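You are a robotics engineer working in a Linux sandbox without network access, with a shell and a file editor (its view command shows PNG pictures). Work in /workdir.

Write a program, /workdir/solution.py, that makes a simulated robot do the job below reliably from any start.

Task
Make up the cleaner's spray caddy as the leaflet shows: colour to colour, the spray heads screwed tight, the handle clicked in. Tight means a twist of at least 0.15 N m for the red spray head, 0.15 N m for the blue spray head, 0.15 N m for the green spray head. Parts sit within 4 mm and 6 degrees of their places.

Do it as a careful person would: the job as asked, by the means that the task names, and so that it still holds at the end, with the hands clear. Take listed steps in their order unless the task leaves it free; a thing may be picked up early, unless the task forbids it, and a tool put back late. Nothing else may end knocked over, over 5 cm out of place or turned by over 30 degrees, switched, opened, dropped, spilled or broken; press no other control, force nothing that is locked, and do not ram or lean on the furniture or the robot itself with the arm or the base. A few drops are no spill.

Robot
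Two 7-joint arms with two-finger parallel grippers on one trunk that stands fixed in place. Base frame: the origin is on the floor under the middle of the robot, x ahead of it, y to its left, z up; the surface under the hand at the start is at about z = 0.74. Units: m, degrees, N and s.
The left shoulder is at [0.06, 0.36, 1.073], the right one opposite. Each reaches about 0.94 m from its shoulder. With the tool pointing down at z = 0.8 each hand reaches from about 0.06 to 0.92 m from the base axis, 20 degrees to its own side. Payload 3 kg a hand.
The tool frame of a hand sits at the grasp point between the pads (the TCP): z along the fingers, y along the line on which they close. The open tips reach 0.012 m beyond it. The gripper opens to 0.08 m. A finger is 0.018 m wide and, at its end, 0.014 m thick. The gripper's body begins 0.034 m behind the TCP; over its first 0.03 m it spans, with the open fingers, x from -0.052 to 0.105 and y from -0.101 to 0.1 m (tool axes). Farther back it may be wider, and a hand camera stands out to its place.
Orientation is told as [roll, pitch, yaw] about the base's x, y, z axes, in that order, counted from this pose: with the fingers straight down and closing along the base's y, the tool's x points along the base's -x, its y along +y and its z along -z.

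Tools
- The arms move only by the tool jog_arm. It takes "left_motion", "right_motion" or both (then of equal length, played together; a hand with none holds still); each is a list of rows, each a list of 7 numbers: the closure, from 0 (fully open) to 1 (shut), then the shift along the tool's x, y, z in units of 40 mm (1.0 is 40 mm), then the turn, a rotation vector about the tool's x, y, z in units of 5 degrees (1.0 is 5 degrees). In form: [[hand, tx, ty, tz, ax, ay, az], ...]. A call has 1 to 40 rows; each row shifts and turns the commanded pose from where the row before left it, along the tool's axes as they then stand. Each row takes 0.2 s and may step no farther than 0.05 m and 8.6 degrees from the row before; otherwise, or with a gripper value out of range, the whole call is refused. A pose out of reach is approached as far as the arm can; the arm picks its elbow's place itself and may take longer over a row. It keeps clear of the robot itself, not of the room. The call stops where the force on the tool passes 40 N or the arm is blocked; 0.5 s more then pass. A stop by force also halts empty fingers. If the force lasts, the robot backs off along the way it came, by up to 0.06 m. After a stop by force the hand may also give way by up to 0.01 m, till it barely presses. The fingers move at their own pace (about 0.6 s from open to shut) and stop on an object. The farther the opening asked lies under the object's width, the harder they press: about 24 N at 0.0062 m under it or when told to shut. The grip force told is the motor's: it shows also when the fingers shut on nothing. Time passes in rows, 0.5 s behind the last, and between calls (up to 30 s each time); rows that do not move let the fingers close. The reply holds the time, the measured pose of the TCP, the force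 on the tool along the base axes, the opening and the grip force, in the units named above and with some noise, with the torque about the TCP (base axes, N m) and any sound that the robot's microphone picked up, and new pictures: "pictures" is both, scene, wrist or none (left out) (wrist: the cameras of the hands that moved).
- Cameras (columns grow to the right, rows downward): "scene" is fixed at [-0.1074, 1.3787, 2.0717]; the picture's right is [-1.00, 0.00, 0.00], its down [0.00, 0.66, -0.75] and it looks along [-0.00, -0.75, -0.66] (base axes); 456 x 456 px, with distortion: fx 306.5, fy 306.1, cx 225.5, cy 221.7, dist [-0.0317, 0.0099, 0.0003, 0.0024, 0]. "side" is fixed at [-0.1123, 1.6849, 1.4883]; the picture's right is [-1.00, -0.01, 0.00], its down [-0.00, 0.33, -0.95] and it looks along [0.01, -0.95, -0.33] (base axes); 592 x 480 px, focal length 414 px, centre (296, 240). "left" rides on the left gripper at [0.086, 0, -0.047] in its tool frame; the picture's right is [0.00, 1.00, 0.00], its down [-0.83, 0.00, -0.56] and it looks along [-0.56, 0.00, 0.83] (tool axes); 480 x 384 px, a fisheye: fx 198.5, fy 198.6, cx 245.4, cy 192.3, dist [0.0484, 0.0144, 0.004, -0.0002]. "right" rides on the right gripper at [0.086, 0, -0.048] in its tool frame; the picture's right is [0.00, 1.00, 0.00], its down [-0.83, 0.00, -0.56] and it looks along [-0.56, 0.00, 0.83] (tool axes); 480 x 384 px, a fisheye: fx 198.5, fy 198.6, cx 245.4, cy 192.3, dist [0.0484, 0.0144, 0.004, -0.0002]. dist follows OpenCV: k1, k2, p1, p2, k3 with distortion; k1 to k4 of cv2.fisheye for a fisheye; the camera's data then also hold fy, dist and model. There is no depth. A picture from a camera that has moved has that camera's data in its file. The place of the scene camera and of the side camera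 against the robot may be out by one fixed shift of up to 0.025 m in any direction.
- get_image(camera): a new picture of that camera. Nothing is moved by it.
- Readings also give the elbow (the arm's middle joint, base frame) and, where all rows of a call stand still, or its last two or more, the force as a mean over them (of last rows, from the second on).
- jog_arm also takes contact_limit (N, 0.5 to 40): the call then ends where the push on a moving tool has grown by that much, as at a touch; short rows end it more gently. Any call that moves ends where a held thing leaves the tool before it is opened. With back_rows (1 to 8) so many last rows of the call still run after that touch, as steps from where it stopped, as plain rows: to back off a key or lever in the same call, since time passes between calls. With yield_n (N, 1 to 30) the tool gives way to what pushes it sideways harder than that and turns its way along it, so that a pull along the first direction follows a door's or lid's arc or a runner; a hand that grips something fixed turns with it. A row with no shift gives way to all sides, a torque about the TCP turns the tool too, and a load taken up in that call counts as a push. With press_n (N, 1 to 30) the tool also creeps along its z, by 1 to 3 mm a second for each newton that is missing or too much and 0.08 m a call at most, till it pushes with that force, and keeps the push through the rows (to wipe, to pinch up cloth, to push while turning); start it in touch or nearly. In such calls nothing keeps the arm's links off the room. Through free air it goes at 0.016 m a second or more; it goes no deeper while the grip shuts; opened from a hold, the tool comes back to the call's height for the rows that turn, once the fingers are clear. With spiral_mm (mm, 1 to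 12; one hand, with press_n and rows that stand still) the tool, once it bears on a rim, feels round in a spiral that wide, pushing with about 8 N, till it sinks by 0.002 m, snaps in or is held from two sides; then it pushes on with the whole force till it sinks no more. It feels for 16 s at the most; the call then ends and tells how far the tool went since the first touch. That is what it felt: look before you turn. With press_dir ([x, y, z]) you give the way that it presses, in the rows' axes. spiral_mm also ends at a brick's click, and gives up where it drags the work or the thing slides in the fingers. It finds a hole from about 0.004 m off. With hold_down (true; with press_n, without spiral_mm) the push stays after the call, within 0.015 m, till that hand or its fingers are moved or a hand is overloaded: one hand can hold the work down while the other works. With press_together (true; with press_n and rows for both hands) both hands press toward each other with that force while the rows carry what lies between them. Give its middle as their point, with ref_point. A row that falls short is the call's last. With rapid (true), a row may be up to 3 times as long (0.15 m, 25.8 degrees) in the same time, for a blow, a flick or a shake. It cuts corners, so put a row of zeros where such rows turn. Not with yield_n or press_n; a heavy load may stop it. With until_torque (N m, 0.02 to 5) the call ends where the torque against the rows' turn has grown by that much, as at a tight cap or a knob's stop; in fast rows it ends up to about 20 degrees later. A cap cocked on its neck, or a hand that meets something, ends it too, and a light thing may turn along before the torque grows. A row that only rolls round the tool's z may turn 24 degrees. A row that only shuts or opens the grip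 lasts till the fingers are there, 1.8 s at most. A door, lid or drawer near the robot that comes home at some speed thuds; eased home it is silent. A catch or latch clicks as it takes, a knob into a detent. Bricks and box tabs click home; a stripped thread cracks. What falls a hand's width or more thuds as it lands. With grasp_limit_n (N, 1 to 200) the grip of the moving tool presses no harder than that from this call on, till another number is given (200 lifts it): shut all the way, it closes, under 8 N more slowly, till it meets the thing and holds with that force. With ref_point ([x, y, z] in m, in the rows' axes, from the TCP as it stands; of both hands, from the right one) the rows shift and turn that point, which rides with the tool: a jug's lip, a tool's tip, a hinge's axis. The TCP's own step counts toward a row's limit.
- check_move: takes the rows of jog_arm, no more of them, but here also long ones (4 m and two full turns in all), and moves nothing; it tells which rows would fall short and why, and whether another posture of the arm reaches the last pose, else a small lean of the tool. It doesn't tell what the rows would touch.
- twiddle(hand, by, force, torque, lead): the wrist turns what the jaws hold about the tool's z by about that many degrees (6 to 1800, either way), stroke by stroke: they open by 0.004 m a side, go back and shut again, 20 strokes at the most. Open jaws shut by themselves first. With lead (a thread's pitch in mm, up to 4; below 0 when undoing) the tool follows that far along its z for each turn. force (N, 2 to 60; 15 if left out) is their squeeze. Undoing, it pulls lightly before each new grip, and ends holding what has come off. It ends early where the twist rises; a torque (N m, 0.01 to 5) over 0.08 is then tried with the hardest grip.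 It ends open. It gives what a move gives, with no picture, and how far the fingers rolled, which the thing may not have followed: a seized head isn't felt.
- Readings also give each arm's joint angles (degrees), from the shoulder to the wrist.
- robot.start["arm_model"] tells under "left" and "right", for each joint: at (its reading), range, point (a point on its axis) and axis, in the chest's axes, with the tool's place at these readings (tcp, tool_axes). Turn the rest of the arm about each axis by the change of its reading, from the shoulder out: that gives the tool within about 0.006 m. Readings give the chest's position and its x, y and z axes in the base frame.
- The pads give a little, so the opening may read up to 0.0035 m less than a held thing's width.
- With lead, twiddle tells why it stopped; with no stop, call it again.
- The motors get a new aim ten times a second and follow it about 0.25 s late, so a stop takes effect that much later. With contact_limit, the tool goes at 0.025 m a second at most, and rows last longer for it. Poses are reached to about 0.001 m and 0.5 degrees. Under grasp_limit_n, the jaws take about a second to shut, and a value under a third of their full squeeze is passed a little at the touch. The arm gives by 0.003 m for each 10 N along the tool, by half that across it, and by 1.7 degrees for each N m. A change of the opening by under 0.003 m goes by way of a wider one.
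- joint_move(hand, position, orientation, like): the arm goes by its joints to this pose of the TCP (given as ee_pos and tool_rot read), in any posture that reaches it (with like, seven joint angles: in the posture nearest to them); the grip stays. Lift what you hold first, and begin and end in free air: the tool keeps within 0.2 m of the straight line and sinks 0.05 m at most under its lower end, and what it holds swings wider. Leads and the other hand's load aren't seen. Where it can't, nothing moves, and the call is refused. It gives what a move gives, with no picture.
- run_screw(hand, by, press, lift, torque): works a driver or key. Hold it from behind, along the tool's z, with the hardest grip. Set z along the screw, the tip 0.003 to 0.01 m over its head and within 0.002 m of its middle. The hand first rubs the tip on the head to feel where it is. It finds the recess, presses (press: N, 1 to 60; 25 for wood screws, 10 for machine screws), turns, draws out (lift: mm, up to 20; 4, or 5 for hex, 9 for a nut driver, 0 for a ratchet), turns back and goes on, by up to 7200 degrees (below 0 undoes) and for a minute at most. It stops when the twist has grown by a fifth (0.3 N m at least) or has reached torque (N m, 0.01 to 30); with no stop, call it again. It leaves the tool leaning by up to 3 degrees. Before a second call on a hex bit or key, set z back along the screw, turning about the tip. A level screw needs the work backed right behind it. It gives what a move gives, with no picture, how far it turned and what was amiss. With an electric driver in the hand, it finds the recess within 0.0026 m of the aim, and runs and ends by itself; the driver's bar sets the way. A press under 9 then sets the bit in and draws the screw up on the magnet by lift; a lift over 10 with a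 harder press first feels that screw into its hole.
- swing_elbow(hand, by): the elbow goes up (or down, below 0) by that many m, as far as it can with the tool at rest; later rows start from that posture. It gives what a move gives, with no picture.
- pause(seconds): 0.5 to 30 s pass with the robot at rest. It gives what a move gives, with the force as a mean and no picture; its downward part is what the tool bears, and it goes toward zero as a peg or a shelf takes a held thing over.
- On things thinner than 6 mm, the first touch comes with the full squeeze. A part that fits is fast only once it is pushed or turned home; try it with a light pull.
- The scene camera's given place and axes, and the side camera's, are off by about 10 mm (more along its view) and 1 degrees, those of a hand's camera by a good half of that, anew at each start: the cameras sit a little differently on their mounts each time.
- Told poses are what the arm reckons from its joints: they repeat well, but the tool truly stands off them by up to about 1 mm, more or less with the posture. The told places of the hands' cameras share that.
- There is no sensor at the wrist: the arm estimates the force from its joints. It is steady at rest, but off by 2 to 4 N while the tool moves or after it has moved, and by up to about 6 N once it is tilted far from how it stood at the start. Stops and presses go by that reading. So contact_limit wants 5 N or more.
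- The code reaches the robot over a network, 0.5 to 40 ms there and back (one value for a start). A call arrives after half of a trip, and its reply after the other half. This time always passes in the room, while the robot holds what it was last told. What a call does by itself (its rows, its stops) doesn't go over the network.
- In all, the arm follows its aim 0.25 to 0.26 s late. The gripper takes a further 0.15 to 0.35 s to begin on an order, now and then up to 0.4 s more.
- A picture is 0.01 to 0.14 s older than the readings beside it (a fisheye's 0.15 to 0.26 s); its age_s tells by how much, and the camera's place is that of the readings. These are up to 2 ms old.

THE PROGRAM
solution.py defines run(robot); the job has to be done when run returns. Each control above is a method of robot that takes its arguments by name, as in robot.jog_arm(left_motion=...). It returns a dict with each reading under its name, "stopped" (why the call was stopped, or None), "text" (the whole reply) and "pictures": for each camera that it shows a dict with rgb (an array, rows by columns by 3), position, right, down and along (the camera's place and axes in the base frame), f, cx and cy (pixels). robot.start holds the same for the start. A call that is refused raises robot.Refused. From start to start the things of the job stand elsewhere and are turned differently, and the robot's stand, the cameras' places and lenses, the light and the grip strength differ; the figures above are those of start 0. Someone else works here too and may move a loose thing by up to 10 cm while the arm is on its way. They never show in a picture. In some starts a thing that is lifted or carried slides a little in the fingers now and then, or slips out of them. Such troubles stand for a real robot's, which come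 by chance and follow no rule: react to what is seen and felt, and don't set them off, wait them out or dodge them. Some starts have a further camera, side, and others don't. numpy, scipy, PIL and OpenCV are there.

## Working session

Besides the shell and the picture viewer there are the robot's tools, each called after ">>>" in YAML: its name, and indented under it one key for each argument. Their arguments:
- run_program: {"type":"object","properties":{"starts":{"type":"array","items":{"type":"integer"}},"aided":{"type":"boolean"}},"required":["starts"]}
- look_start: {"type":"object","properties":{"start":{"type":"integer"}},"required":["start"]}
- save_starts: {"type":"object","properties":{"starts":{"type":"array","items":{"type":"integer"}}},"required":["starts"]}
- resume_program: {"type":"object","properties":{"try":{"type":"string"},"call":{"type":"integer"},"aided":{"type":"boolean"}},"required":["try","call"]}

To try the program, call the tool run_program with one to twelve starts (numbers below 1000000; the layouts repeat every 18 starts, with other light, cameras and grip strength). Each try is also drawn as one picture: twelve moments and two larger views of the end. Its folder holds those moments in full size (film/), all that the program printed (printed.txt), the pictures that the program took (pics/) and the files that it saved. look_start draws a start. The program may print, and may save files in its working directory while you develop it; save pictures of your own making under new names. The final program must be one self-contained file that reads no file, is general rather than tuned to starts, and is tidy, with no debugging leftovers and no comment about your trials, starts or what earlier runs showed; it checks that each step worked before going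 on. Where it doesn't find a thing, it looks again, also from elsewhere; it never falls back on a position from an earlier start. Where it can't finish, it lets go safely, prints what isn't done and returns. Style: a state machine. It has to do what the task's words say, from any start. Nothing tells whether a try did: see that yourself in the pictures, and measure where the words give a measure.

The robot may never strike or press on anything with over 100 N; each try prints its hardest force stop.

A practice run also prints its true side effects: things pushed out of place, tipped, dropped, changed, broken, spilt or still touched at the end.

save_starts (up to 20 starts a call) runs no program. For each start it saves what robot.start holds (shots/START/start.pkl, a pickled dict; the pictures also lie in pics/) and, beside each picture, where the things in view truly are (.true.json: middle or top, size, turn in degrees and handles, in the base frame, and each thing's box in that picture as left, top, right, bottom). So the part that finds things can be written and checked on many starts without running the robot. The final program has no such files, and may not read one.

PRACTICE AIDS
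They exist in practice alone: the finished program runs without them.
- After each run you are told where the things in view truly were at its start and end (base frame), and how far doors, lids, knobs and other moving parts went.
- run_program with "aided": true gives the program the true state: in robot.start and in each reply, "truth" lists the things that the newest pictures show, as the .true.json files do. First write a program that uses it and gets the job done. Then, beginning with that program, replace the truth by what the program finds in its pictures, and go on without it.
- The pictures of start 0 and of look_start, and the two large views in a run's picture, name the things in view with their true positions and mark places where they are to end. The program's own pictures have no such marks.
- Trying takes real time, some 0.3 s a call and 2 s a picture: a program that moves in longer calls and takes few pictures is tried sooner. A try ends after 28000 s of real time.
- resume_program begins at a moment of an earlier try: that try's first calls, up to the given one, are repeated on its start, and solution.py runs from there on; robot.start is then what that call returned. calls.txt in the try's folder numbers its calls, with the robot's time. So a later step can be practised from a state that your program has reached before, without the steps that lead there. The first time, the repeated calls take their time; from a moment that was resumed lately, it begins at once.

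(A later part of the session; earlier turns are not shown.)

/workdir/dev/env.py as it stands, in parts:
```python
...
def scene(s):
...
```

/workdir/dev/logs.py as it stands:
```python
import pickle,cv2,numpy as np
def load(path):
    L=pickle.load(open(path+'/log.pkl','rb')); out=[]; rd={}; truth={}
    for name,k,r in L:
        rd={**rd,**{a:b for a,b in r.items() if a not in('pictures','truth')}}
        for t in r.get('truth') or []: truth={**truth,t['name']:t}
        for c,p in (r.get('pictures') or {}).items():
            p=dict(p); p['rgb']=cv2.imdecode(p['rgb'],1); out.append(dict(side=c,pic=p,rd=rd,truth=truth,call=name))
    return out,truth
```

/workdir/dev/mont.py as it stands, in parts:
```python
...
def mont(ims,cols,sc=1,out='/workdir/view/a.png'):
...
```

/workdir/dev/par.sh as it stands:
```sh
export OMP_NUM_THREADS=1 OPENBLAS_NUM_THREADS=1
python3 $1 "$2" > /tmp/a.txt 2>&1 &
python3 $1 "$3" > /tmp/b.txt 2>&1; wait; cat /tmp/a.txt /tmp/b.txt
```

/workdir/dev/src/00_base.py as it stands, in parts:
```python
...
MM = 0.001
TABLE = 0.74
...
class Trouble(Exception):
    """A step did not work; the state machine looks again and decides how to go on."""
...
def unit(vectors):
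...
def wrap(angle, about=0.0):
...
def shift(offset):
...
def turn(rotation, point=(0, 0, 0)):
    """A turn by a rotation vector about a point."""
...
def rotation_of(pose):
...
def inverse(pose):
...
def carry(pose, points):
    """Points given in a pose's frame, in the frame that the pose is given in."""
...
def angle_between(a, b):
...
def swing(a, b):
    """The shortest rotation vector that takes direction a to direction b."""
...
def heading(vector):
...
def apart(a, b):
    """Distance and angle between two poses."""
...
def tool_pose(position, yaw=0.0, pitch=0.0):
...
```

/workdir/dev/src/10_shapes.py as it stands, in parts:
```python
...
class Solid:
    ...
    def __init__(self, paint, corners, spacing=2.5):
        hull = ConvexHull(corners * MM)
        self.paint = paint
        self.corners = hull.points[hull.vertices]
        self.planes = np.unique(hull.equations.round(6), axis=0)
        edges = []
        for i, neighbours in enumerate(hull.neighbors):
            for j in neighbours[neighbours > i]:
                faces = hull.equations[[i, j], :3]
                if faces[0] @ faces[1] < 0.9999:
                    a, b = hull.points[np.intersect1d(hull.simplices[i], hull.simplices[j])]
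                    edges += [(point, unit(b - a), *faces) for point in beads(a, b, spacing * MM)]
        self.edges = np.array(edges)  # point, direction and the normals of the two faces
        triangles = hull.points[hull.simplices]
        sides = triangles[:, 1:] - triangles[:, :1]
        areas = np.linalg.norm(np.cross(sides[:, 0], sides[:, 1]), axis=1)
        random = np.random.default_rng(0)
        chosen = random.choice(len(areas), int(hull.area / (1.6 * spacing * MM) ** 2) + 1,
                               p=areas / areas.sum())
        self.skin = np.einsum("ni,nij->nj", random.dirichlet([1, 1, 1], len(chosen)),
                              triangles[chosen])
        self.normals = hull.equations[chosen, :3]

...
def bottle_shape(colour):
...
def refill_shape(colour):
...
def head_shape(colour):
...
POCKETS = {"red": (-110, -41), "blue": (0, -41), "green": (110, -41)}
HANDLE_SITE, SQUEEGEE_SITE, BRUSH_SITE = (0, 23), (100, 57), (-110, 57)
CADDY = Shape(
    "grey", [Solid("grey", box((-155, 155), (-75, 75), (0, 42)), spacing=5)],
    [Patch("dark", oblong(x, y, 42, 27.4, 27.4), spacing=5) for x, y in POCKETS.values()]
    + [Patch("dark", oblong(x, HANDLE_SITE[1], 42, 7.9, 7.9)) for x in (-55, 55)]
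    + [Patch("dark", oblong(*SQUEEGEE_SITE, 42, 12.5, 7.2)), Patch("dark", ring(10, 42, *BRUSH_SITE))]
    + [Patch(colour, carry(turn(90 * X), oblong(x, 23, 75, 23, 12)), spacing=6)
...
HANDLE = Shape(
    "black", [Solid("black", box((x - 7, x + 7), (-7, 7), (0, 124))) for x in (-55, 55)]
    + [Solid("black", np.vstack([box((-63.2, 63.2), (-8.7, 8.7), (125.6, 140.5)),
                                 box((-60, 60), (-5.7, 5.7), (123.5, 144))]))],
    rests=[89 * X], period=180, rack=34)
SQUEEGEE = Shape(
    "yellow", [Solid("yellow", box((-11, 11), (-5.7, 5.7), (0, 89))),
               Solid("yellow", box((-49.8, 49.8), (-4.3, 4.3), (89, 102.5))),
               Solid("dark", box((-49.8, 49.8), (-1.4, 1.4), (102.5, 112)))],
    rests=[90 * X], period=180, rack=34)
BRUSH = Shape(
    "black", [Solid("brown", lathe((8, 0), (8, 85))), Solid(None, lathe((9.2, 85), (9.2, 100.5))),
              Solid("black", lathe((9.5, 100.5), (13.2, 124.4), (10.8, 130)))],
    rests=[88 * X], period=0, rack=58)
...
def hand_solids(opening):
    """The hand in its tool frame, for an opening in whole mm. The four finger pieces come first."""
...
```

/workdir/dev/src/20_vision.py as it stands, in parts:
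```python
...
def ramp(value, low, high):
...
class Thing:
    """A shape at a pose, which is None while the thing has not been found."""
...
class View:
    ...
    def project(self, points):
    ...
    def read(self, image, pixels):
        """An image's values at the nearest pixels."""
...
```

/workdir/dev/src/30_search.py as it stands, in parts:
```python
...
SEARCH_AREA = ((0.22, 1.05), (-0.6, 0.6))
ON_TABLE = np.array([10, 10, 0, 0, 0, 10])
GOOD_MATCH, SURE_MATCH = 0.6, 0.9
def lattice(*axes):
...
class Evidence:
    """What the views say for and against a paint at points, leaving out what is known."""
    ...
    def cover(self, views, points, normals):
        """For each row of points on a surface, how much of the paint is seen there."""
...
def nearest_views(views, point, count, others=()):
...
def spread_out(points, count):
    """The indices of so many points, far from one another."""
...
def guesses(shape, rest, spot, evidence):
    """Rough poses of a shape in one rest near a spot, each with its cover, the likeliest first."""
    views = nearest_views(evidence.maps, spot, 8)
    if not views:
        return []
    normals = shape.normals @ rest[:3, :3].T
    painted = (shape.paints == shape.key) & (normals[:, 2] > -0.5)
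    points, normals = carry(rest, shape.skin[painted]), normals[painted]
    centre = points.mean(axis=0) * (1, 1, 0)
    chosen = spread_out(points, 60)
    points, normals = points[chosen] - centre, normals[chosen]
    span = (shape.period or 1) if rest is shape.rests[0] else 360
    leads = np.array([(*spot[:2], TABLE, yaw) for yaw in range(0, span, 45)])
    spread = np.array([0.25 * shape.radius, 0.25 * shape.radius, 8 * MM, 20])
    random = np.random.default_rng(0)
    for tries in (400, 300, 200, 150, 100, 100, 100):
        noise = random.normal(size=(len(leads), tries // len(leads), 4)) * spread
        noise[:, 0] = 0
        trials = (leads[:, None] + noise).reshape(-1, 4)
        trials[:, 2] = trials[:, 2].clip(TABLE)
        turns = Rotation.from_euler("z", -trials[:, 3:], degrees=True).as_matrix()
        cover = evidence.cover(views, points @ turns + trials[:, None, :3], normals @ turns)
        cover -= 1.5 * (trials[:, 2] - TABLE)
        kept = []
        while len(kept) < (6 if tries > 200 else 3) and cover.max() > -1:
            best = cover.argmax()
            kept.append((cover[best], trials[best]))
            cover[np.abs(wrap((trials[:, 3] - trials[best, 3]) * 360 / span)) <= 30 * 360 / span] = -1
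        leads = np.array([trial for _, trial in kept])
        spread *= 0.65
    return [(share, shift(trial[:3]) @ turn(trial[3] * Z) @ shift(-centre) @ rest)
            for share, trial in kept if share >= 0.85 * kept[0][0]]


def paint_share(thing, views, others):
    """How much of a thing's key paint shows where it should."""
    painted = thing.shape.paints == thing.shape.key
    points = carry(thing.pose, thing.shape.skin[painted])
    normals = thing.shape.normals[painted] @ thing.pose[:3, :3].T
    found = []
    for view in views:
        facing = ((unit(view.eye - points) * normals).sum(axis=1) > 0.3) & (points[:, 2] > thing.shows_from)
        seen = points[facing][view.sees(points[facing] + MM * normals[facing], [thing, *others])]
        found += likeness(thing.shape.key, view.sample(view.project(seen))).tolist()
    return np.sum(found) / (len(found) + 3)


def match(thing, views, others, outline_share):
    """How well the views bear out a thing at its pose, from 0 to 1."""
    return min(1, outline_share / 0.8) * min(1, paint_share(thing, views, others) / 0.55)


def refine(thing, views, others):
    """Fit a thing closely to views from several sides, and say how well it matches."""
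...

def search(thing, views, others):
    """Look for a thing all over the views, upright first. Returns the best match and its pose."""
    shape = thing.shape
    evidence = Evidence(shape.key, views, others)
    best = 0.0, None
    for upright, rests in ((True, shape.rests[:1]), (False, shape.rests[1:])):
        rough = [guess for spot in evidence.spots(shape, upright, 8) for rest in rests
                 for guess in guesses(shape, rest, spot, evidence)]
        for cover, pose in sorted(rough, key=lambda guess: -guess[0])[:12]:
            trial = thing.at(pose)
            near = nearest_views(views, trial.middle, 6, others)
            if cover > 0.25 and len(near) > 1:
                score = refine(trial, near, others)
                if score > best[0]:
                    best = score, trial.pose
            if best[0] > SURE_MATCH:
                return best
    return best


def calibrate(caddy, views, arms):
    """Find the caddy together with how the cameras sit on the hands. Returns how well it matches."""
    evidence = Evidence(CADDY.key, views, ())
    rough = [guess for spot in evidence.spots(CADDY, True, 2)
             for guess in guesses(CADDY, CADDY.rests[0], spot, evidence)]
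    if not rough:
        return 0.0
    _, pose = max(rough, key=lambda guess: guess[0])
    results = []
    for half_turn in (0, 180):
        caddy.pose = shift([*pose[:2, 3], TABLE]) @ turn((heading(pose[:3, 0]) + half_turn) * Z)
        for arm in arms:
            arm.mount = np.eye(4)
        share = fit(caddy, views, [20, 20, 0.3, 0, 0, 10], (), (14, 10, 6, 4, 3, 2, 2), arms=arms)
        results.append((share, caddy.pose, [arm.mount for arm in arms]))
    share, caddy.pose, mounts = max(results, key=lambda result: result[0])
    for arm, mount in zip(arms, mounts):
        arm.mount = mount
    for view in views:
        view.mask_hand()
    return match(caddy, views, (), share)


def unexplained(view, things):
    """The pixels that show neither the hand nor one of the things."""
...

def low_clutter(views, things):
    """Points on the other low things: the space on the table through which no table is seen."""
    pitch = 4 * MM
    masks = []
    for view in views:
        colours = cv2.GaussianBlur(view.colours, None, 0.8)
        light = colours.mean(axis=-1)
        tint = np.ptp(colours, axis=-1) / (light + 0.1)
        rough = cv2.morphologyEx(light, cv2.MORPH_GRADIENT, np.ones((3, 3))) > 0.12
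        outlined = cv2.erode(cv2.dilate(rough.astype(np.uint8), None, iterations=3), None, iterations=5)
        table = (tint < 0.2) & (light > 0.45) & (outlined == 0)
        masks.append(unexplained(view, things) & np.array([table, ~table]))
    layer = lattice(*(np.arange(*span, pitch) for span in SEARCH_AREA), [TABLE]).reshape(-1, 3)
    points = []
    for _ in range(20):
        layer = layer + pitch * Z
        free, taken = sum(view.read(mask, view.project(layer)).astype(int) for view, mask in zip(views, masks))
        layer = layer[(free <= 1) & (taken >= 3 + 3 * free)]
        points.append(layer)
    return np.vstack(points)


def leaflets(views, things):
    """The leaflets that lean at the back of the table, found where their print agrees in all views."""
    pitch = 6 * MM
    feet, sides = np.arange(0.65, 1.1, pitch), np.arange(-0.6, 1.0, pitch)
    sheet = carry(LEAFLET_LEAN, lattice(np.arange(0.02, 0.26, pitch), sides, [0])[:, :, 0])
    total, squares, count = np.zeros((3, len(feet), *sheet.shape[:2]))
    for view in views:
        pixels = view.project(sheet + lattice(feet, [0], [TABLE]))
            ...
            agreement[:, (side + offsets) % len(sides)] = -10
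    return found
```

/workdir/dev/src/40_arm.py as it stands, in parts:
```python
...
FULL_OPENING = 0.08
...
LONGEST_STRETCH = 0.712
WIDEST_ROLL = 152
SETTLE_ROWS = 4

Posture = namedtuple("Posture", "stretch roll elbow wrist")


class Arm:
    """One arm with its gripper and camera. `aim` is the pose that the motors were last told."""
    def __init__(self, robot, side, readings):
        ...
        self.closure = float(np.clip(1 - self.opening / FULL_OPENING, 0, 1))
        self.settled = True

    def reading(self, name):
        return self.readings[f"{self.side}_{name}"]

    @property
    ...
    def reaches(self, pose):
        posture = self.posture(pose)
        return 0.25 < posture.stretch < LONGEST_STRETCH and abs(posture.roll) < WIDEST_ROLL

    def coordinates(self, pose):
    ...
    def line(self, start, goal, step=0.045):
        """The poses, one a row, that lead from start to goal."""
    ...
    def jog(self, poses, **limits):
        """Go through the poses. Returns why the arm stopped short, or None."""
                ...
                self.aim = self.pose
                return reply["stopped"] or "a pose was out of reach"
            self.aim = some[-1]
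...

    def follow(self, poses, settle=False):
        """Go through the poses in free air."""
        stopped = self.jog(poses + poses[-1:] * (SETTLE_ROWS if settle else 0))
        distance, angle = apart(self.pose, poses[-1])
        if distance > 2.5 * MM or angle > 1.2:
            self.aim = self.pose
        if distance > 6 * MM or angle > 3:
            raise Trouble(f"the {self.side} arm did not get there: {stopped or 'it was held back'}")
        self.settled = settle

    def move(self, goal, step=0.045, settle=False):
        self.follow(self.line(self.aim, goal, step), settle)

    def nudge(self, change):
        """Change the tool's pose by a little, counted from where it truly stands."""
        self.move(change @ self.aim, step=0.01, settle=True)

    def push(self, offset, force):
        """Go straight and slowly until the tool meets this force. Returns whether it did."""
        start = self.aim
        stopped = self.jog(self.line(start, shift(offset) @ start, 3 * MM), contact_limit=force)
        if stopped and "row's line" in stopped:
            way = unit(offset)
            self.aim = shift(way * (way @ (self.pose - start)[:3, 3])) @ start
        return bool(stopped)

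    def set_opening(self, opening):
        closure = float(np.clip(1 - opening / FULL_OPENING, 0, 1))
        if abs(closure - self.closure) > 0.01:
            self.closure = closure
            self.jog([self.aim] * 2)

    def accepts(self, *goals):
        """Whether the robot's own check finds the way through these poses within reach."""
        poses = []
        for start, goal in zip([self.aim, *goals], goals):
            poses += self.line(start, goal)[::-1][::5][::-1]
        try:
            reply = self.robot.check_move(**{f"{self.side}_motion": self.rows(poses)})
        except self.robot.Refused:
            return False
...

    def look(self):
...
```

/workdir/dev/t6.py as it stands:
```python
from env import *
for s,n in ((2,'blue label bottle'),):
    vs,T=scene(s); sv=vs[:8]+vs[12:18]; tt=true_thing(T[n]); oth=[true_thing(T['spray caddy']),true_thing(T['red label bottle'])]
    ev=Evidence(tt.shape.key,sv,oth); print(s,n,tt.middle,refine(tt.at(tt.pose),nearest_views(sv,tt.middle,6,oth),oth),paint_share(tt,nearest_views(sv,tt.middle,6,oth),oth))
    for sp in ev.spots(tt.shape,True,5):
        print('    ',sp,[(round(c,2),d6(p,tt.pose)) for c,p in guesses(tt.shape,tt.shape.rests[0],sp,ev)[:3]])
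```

View /workdir/view/a.png

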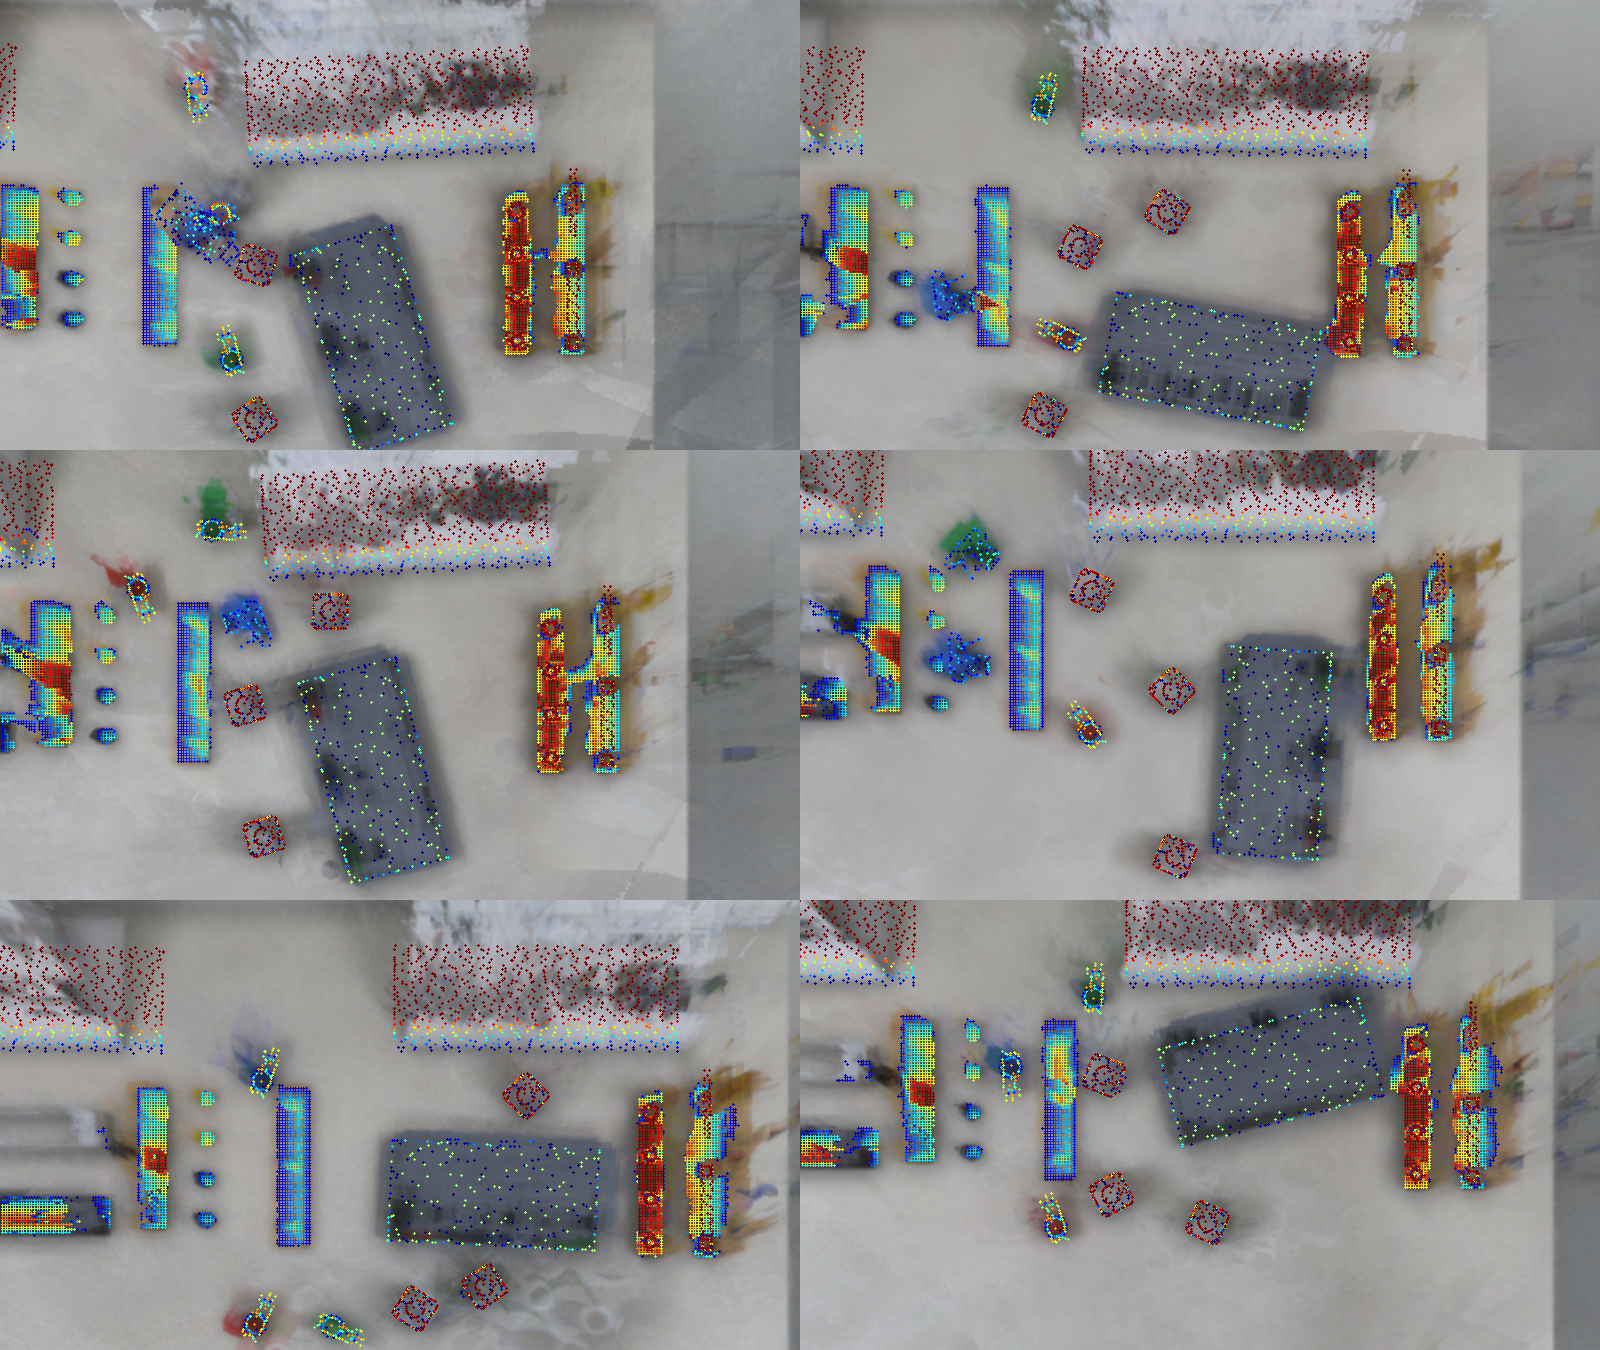

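```bash
cd /workdir && cat > dev/t9.py <<'E'
from env import *
ims=[]
for s in (5,12):
    vs,T=scene(s); c=np.array(T['white charger']['centre'])
    for v in nearest_views(vs,c,7):
        col=cv2.GaussianBlur(v.colours,None,1.0); light=col.mean(-1); tint=np.ptp(col,axis=-1)/(light+.1)
        g=cv2.morphologyEx(light,cv2.MORPH_GRADIENT,np.ones((3,3))); thr=max(.05,3*np.median(g[v.open_field]))
        plain=(tint<.2)&(light>.45); sm=plain&(g<thr)
        lab,n=ndimage.label(ndimage.binary_erosion(sm,iterations=2)); big=(np.bincount(lab.ravel())>500)[lab]&(lab>0); free=ndimage.binary_dilation(big,iterations=5)&plain
        im=np.clip(v.colours*170,0,255).astype(np.uint8); im[free,0]//=2
        u,w=v.project(c).astype(int); im=np.pad(im,((60,60),(60,60),(0,0))); ims.append(im[w:w+120,u:u+120][::-1,::-1]); print(round(thr,3),end=' ')
    while len(ims)%7: ims.append(ims[0]*0)
mont(ims,7,2.2)
E
python3 dev/t9.py
```

```text
0.077 0.081 0.082 0.059 0.061 0.066 0.069 0.082 0.059 0.082 0.062 0.066 0.056 0.062 
```

View /workdir/view/a.png

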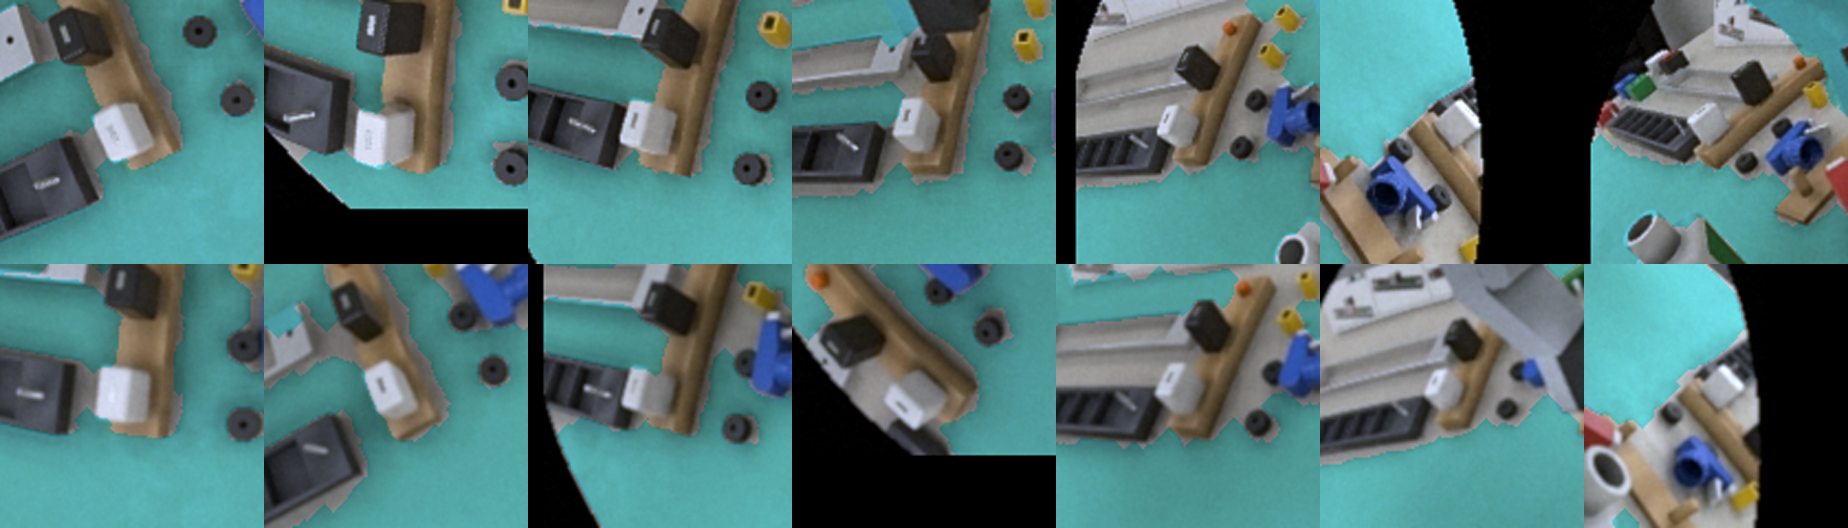

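```bash
cd /workdir && python3 - <<'E'
p='dev/src/30_search.py'; s=open(p).read()
a=s.index('def low_clutter('); b=s.index('def leaflets(')
s=s[:a]+'''def table_masks(view):
    """The pixels that have another colour than the table, that have its colour, and that surely
    show it, as they lie in a wide, even stretch."""
    colours = cv2.GaussianBlur(view.colours, None, 1.0)
    light = colours.mean(axis=-1)
    plain = (np.ptp(colours, axis=-1) < 0.2 * (light + 0.1)) & (light > 0.45)
    slope = cv2.morphologyEx(light, cv2.MORPH_GRADIENT, np.ones((3, 3)))
    even = plain & (slope < max(0.05, 3 * np.median(slope[view.open_field])))
    stretches, _ = ndimage.label(ndimage.binary_erosion(even, iterations=2))
    wide = (np.bincount(stretches.ravel()) > 500)[stretches] & (stretches > 0)
    return np.array([~plain, plain, plain & ndimage.binary_dilation(wide, iterations=5)])


def low_clutter(views, things):
    """Points on the other low things: the space on the table through which no table is seen."""
    pitch = 4 * MM
    masks = [table_masks(view) & unexplained(view, things) for view in views]
    points = lattice(*(np.arange(*span, pitch) for span in SEARCH_AREA), TABLE + pitch * np.arange(1, 21))
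    filled = np.zeros(points.shape[:3], bool)
    standing = np.ones(points.shape[:2], bool)
    for level in range(points.shape[2]):
        other, plain, table = sum(view.read(mask, view.project(points[standing, level])).astype(int)
                                  for view, mask in zip(views, masks))
        standing[standing] = (plain < 2) | (table < 1) if level else (other >= 3 + plain) & (table < 2)
        filled[..., level] = standing
    return points[filled & ~ndimage.binary_erosion(filled)]


'''+s[b:]
s=s.replace('''        trials[:, 2] = trials[:, 2].clip(TABLE)
''','''        trials[:, :2] = trials[:, :2].clip(spot[:2] - 0.5 * shape.radius, spot[:2] + 0.5 * shape.radius)
        trials[:, 2] = trials[:, 2].clip(TABLE)
''')
open(p,'w').write(s)
E
sh dev/par.sh dev/t5.py "(2,5,11)" "(12,13,15)" | tr '|' '\n' | awk '$2<0.9 || $3+0>2.5 || /start/' | grep .; export OMP_NUM_THREADS=1 OPENBLAS_NUM_THREADS=1;  timeout 300 python3 -u dev/t8.py 2>&1 | grep -v -i "warn\|nanmedian" | cut -c1-20
```

```text
start 2 caddy 1 [ 1.05  0.3  -0.07 -0.   -0.    0.17] 2.1
 bbot 0.44 90.4mm 90
 bhea 0.19 55.3mm 71
start 5 caddy 1 [-1.04 -0.06  0.1  -0.   -0.    0.25] 2.0
start 11 caddy 1 [-0.42 -0.41 -0.05 -0.   -0.   -0.21] 2.1
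start 12 caddy 1 [-1.55 -0.72 -0.05  0.    0.    0.02] 2.1
 rbot 0.87 1.1mm 0
start 13 caddy 1 [-0.81 -0.21  0.07  0.   -0.    0.15] 2.1
start 15 caddy 1 [-0.07  0.88 -0.    0.   -0.    0.3 ] 2.1
2 1.1 0.9 18871 [(ar
5 1.0 0.9 18209 [(ar
11 0.9 0.8 19582 [(a
12 1.0 0.9 21010 [(a
13 1.0 0.8 20746 [(a
15 1.0 0.8 16093 [(a
```

View /workdir/view/a.png

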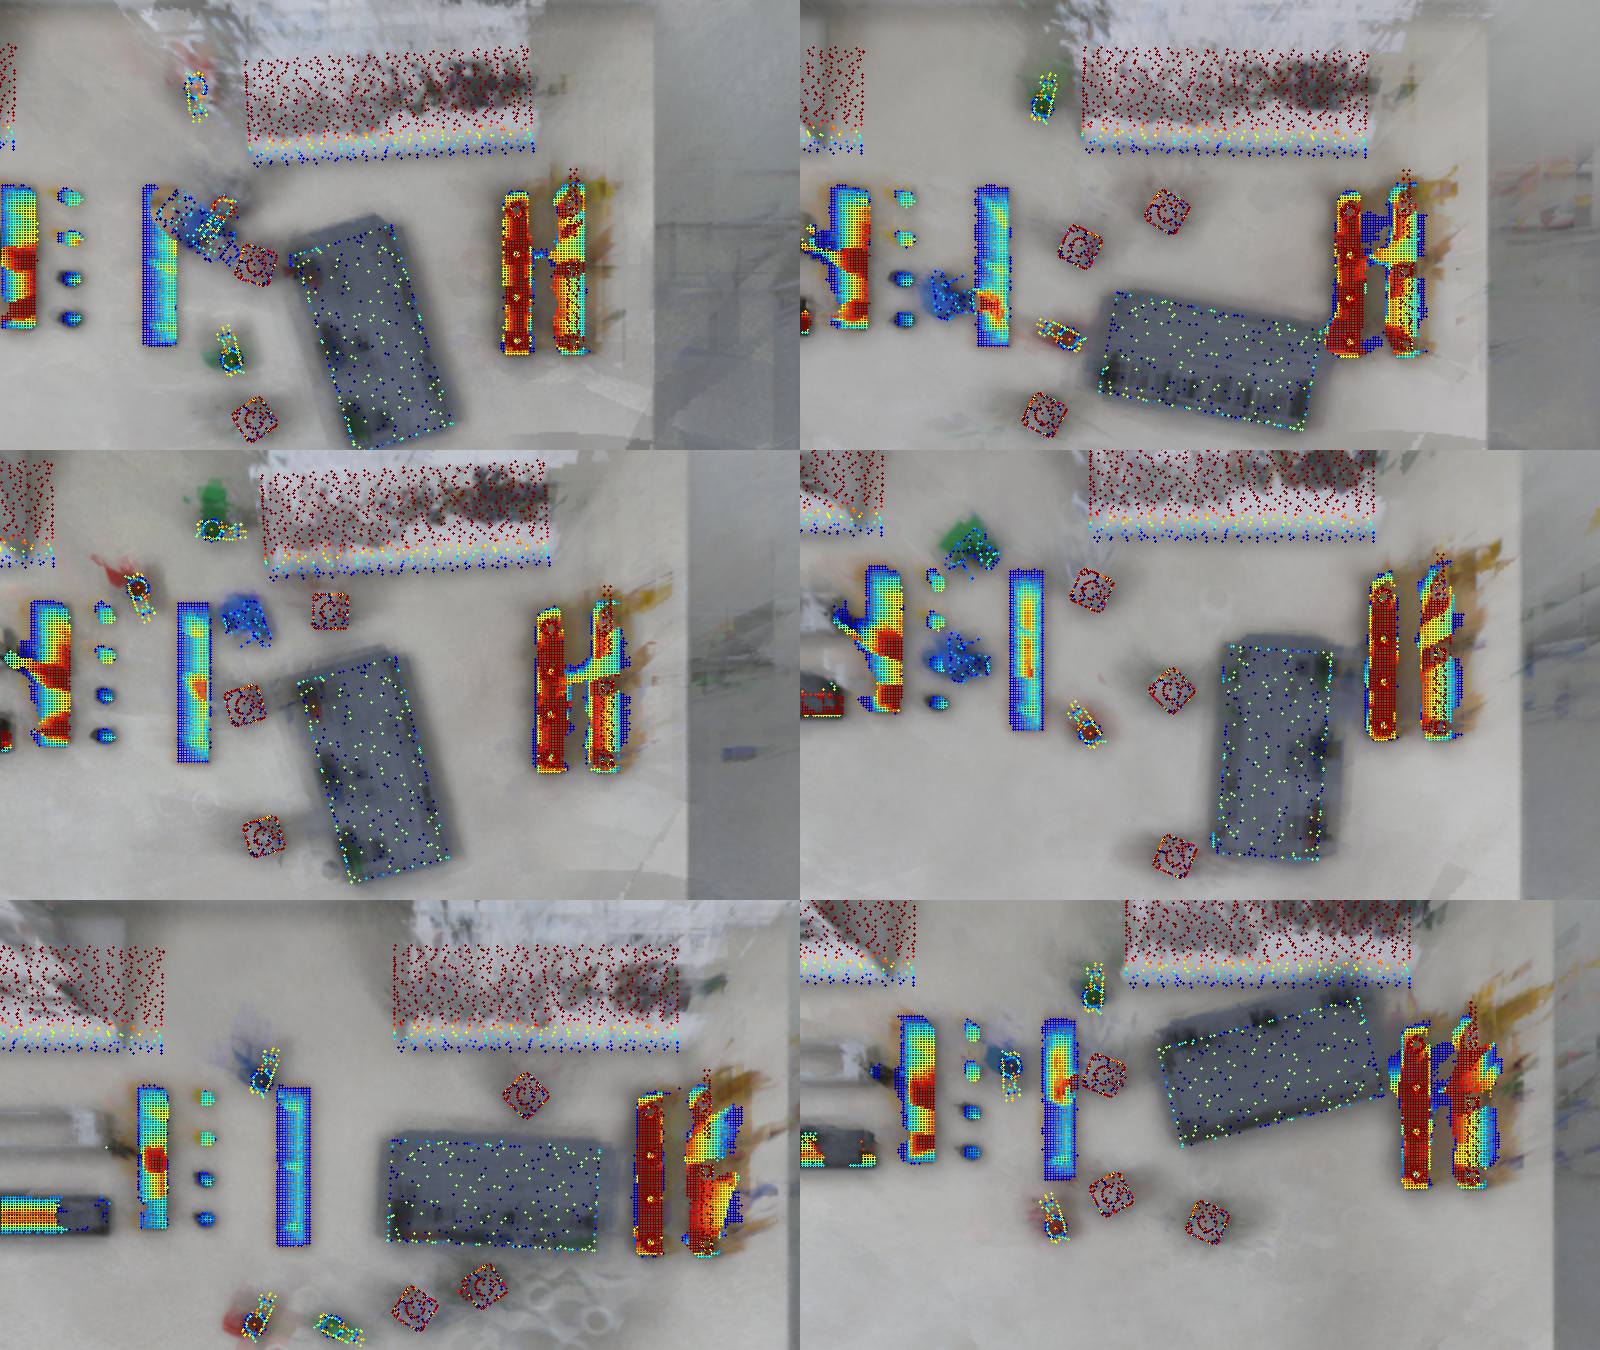

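```bash
cd /workdir && python3 - <<'E'
p='dev/src/30_search.py'; s=open(p).read()
s=s.replace('''    painted = (shape.paints == shape.key) & (normals[:, 2] > -0.5)
    points, normals = carry(rest, shape.skin[painted]), normals[painted]
    centre = points.mean(axis=0) * (1, 1, 0)
    chosen = spread_out(points, 60)
    points, normals = points[chosen] - centre, normals[chosen]
''','''    painted, pale = (np.flatnonzero((shape.paints == paint) & (normals[:, 2] > -0.5))
                     for paint in (shape.key, "pale"))
    centre = carry(rest, shape.skin[painted]).mean(axis=0) * (1, 1, 0)
    points = carry(rest, shape.skin) - centre
    painted, pale = painted[spread_out(points[painted], 60)], pale[len(pale) % 40::40]
''').replace('''        cover = evidence.cover(views, points @ turns + trials[:, None, :3], normals @ turns)
''','''        cover = sum(weight * evidence.cover(views, points[some] @ turns + trials[:, None, :3],
                                            normals[some] @ turns)
                    for weight, some in ((1, painted), (-len(pale) / 50, pale)) if len(some))
''').replace("if share >= 0.85 * kept[0][0]]","if share > kept[0][0] - 0.1]").replace("cover > 0.25 and","cover > 0.2 and")
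open(p,'w').write(s)
E
python3 dev/t6.py | sed 's/np.float64//g'; sh dev/par.sh dev/t5.py "(2,5,11)" "(12,13,15)" | tr '|' '\n' | awk '$2<0.9 || $3+0>2.5 || /start/' | grep .
```

```text
2 blue label bottle [0.75 0.25 0.81] 0.8978496929179577 0.5481521864880194
     [ 0.54 -0.18  0.84] [((0.22), array([-180.35, -433.43,    6.59,    0.  ,    0.  ,   36.47])), ((0.21), array([-176.58, -459.32,    0.  ,    0.  ,    0.  ,   84.78]))]
     [0.74 0.26 0.81] [((0.39), array([ 2.51,  3.06,  7.96,  0.  ,  0.  , 93.77])), ((0.33), array([ 6.39,  5.22,  0.  ,  0.  ,  0.  , 37.67]))]
     [0.68 0.28 0.81] [((0.39), array([-55.3 ,  39.75,   0.  ,   0.  ,   0.  , 132.4 ])), ((0.34), array([-50.68,  40.77,   0.  ,   0.  ,   0.  ,  78.57]))]
     [ 0.88 -0.03  0.82] [((0.05), array([ 157.56, -278.18,    0.  ,    0.  ,    0.  ,   46.04])), ((0.05), array([ 152.92, -281.  ,    1.58,    0.  ,    0.  ,   77.76]))]
start 2 caddy 1 [ 1.05  0.3  -0.07 -0.   -0.    0.17] 2.1
start 5 caddy 1 [-1.04 -0.06  0.1  -0.   -0.    0.25] 2.1
start 11 caddy 1 [-0.42 -0.41 -0.05 -0.   -0.   -0.21] 2.0
start 12 caddy 1 [-1.55 -0.72 -0.05  0.    0.    0.02] 2.1
 rbot 0.87 1.1mm 0
start 13 caddy 1 [-0.81 -0.21  0.07  0.   -0.    0.15] 2.0
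start 15 caddy 1 [-0.07  0.88 -0.    0.   -0.    0.3 ] 2.0
```

```bash
cd /workdir && python3 - <<'E'
p='dev/src/40_arm.py'; s=open(p).read()
s=s.replace('''        self.settled = True

    def reading''','''        self.settled = True
        self.load = None
        self.refused = []  # poses that turned out to be beyond the arm

    def reading''')
s=s.replace('''        return 0.25 < posture.stretch < LONGEST_STRETCH and abs(posture.roll) < WIDEST_ROLL
''','''        return (0.25 < posture.stretch < LONGEST_STRETCH and abs(posture.roll) < WIDEST_ROLL
                and not any(np.allclose(pose, other, atol=0.02) for other in self.refused))

    def drawn_in(self, pose, spare=0.0):
        """The pose, moved level towards the shoulder until the arm is long enough for it."""
        step = shift(5 * MM * unit((self.shoulder - pose[:3, 3]) * (1, 1, 0)))
        while self.posture(pose).stretch > LONGEST_STRETCH - spare:
            pose = step @ pose
        return pose
''')
a=s.index('    def follow('); b=s.index('    def accepts(')
s=s[:a]+'''    def follow(self, poses, settle=False):
        """Go through the poses in free air."""
        stopped = self.jog(poses + poses[-1:] * (SETTLE_ROWS if settle else 0))
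        distance, angle = apart(self.pose, poses[-1])
        if distance > 3 * MM or angle > 1.5:
            self.aim = self.pose
        self.check_load()
        if distance > 6 * MM or angle > 3:
            if stopped == OUT_OF_REACH:
                self.refused.append(poses[-1])
            raise Trouble(f"the {self.side} arm did not get there: {stopped or 'it was held back'}")
        self.settled = settle

    def move(self, goal, step=0.02, settle=False):
        self.follow(self.line(self.aim, goal, step), settle)

    def push(self, offset, force, step=2 * MM):
        """Go straight and slowly until the tool meets this force. Returns whether it did."""
        start = self.aim
        stopped = self.jog(self.line(start, shift(offset) @ start, step), contact_limit=force)
        if stopped and "row's line" in stopped:
            way = unit(offset)
            self.aim = shift(way * (way @ (self.pose - start)[:3, 3])) @ start
        self.check_load()
        return bool(stopped)

    def set_opening(self, opening):
        closure = float(np.clip(1 - opening / FULL_OPENING, 0, 1))
        if abs(closure - self.closure) > 0.01:
            self.closure = closure
            self.jog([self.aim] * 3)

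    def holds(self):
        return self.load is not None and self.opening > 0.5 * self.load.grasp.width

    def check_load(self):
        if self.load:
            self.load.thing.pose = self.pose @ self.load.grip
            if not self.holds():
                raise Trouble(f"the {self.load.thing.name} has slipped out of the fingers")

    def release(self):
        opening, self.load = self.load.grasp.opening, None
        self.set_opening(opening)

'''+s[b:]
s=s.replace('reply["stopped"] or "a pose was out of reach"','reply["stopped"] or OUT_OF_REACH').replace('SETTLE_ROWS = 4\n','SETTLE_ROWS = 4\nOUT_OF_REACH = "a pose was out of reach"\n')
s=s.replace('''Posture = namedtuple("Posture", "stretch roll elbow wrist")
''','''Posture = namedtuple("Posture", "stretch roll elbow wrist")
Load = namedtuple("Load", "thing grasp grip origin")  # grip: the thing's pose in the tool's frame
''')
open(p,'w').write(s)
p='dev/src/10_shapes.py'; s=open(p).read()
s=s.replace('''        self.planes = np.unique''','''        self.bounds = hull.min_bound, hull.max_bound
        self.planes = np.unique''')
open(p,'w').write(s)
E
cat > dev/src/50_plan.py <<'E'
# ---------------------------------------------------------------------------------- planning

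APPROACH = 0.055  # the straight way along the fingers into and out of a grasp
HOVER = 0.025  # how high over its hole or the table a thing is lined up
LEAST_GAP, AMPLE_GAP = 2 * MM, 25 * MM

Option = namedtuple("Option", "cost pose")
Plan = namedtuple("Plan", "cost arm grasp start end final")


class Grasp:
    """The tool's pose in a thing's frame. `cost` is the price of fitting the thing held so."""

    def __init__(self, tool, width, cost):
        self.tool, self.width, self.cost = tool, width, cost
        self.opening = min(width + 16 * MM, FULL_OPENING)


def grasps(point, closing, width, pitches, short=0, cost=0.0):
    """Grasps at a point (mm), pitched to either side about the line on which the jaws close, with
    the camera on either side. The TCP stays `short` mm before the point."""
    return [Grasp(shift(np.multiply(point, MM)) @ turn(pitch * closing)
                  @ tool_pose(short * MM * Z, heading(closing) + side), width * MM, cost)
            for pitch in np.unique([pitches, np.negative(pitches)]) for side in (-90, 90)]


def backed_off(tool, distance=APPROACH):
    return tool @ shift(-distance * Z)


def raised(pose, height):
    return shift(height * Z) @ pose


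def twins(shape, pose):
    """The poses in which a shape looks the same."""
    return [pose @ turn(angle * Z) for angle in range(0, 360, shape.period or 15)]


class Obstacles:
    """Points on all that the hand and its load have to keep clear of."""

    def __init__(self, things, clutter):
        points = np.vstack([clutter, *(carry(thing.pose, thing.shape.cloud) for thing in things)])
        self.points = points[np.argsort(points[:, 2])]
        self.tree = cKDTree(self.points)

    def gap(self, solids, pose):
        """How near solids at a pose come to the points, up to AMPLE_GAP."""

        def within(points, low, high):
            for axis in range(3):
                values = points[:, axis]
                points = points[(values > low[axis] - AMPLE_GAP) & (values < high[axis] + AMPLE_GAP)]
            return points

        corners = carry(pose, np.vstack([solid.corners for solid in solids]))
        first = np.searchsorted(self.points[:, 2], corners[:, 2].min() - AMPLE_GAP)
        near = carry(inverse(pose), within(self.points[first:], corners.min(axis=0), corners.max(axis=0)))
        if not len(near):
            return AMPLE_GAP
        return min(solid.distance(within(near, *solid.bounds)).min(initial=AMPLE_GAP) for solid in solids)

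    def clearance(self, solids, pose):
        """Like `gap`, with the table counted in."""
        lowest = min(carry(pose, solid.corners)[:, 2].min() for solid in solids) - TABLE
        return lowest if lowest < 0 else min(lowest, self.gap(solids, pose))

    def arm_clearance(self, arm, tool, opening, load=None):
        posture = arm.posture(tool)
        forearm = np.linspace(posture.wrist, posture.elbow, 8)[:4]
        gaps = [min(self.tree.query(forearm, distance_upper_bound=0.1)[0].min(),
                    forearm[:, 2].min() - TABLE) - 0.07,
                self.clearance(hand_solids(round(opening / MM)), tool)]
        if load:
            gaps.append(self.clearance(load.thing.shape.solids, tool @ load.grip))
        return min(gaps)

    def effort(self, arm, tool, opening, lift):
        """The cost of a grasp or release with the tool here; infinite where it cannot be done."""
        lean = angle_between(tool[:3, 2], -Z)
        ends = [tool, backed_off(tool), raised(tool, lift)]
        if lean > 62 or not all(arm.reaches(pose) for pose in ends):
            return np.inf
        gap = AMPLE_GAP
        for pose in ends + [backed_off(tool, APPROACH / 2)]:
            gap = min(gap, self.arm_clearance(arm, pose, opening))
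            if gap < LEAST_GAP:
                return np.inf
        posture = arm.posture(ends[2])
        return (lean / 40 + 4 * MM / gap + posture.stretch + ramp(posture.stretch, 0.68, 0.72)
                + ramp(abs(posture.roll), 130, 160))

    def route(self, arm, goal):
        """The rows of a free way for the hand and its load: straight, or up, across and down."""
        start = arm.aim

        def clearance(pose):
            return self.arm_clearance(arm, pose, arm.opening, arm.load)

        ends = [(pose[:3, 3], clearance(pose)) for pose in (start, goal)]

        def free(pose):
            needed = min(AMPLE_GAP, *(gap + 0.25 * max(0, np.linalg.norm(pose[:3, 3] - end) - 0.1)
                                      + 0.3 * np.linalg.norm((pose[:3, 3] - end)[:2]) for end, gap in ends))
            return clearance(pose) > needed - 1.5 * MM

        if ends[1][1] > 0:
            for spare, height in itertools.product((0, 0.04, 0.1), np.arange(0.8, 1.2, 0.04)):
                tops = [arm.drawn_in(raised(pose, max(0, height - pose[2, 3])), spare) for pose in (start, goal)]
                legs = list(zip([start, *tops], [*tops, goal]))
                poses = [pose for leg in legs for pose in arm.line(*leg, step=0.02)]
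                if (max(arm.posture(pose).stretch for pose in poses) < LONGEST_STRETCH + 3 * MM
                        and all(free(pose) for pose in poses)):
                    pace = 0.03 if arm.load else 0.045
                    return [pose for a, b in legs if not np.allclose(a, b)
                            for pose in [*arm.line(a, b, pace), b]] or [goal]
        raise Trouble(f"there is no free way for the {arm.side} hand")

    def free_spots(self, count):
        """Places on the table with room around them, where both arms get to."""
        spots = lattice(np.arange(0.44, 0.7, 0.02), np.arange(-0.15, 0.45, 0.02), [TABLE]).reshape(-1, 3)
        room = self.tree.query(spots)[0]
        worth = np.minimum(room, 0.14) - 0.15 * np.linalg.norm(spots[:, :2] - (0.55, 0.15), axis=1)
        chosen = []
        for index in np.argsort(-worth):
            if room[index] > 0.06 and all(np.linalg.norm(spots[index] - spot) > 0.1 for spot in chosen):
                chosen.append(spots[index])
        return chosen[:count]


def options(part, pose, lift, arms, obstacles):
    """For each arm and grasp, the best twin of a pose to take the part from or to leave it in."""
    found = {}
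    for twin, grasp in itertools.product(twins(part.shape, pose), part.grasps):
        tool = twin @ grasp.tool
        for arm in arms if abs(tool[2, 1]) < 0.5 else ():
            cost = obstacles.effort(arm, tool, grasp.opening, lift) + 3 * abs(tool[2, 1])
            if cost < found.get((arm, grasp), Option(np.inf, None)).cost:
                found[arm, grasp] = Option(cost, twin)
    return found


def plan_move(part, place, arms, obstacles):
    """The next move of a part: to its place, or else to the table, to be taken anew from there."""
    starts = options(part, part.pose, part.shape.rack + HOVER, arms, obstacles)
    ends = {key: Option(option.cost + key[1].cost, option.pose)
            for key, option in options(part, place, part.depth + HOVER, arms, obstacles).items()}

    def plans(final):
        return [Plan(starts[key].cost + ends[key].cost, *key, starts[key].pose, ends[key].pose, final)
                for key in starts if key in ends]

    found, stops = plans(True), None
    for enough in (7, 14):
        if not starts or any(plan.cost < enough for plan in found):
            break
        stops = stops or [
            options(part, shift(spot) @ turn(yaw * Z) @ rest, HOVER, arms, obstacles)
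            for spot in obstacles.free_spots(2) for yaw in range(0, 360, 45)
            for rest in part.shape.rests[bool(part.shape.rack):3]
            if obstacles.gap(part.shape.solids, shift(spot) @ turn(yaw * Z) @ rest) > 0.01]
        onward, ends = ends, {}
        for stop in stops:
            rest = min((stop[key].cost + onward[key].cost for key in stop if key in onward), default=np.inf)
            for key, option in stop.items():
                if option.cost + rest < ends.get(key, Option(np.inf, None)).cost:
                    ends[key] = Option(option.cost + rest, option.pose)
        found += plans(False)
    if not found:
        raise Trouble(f"no grasp brings the {part.name} to its place")
    return min(found, key=lambda plan: plan.cost)


E
cat > dev/src/60_kit.py <<'E'
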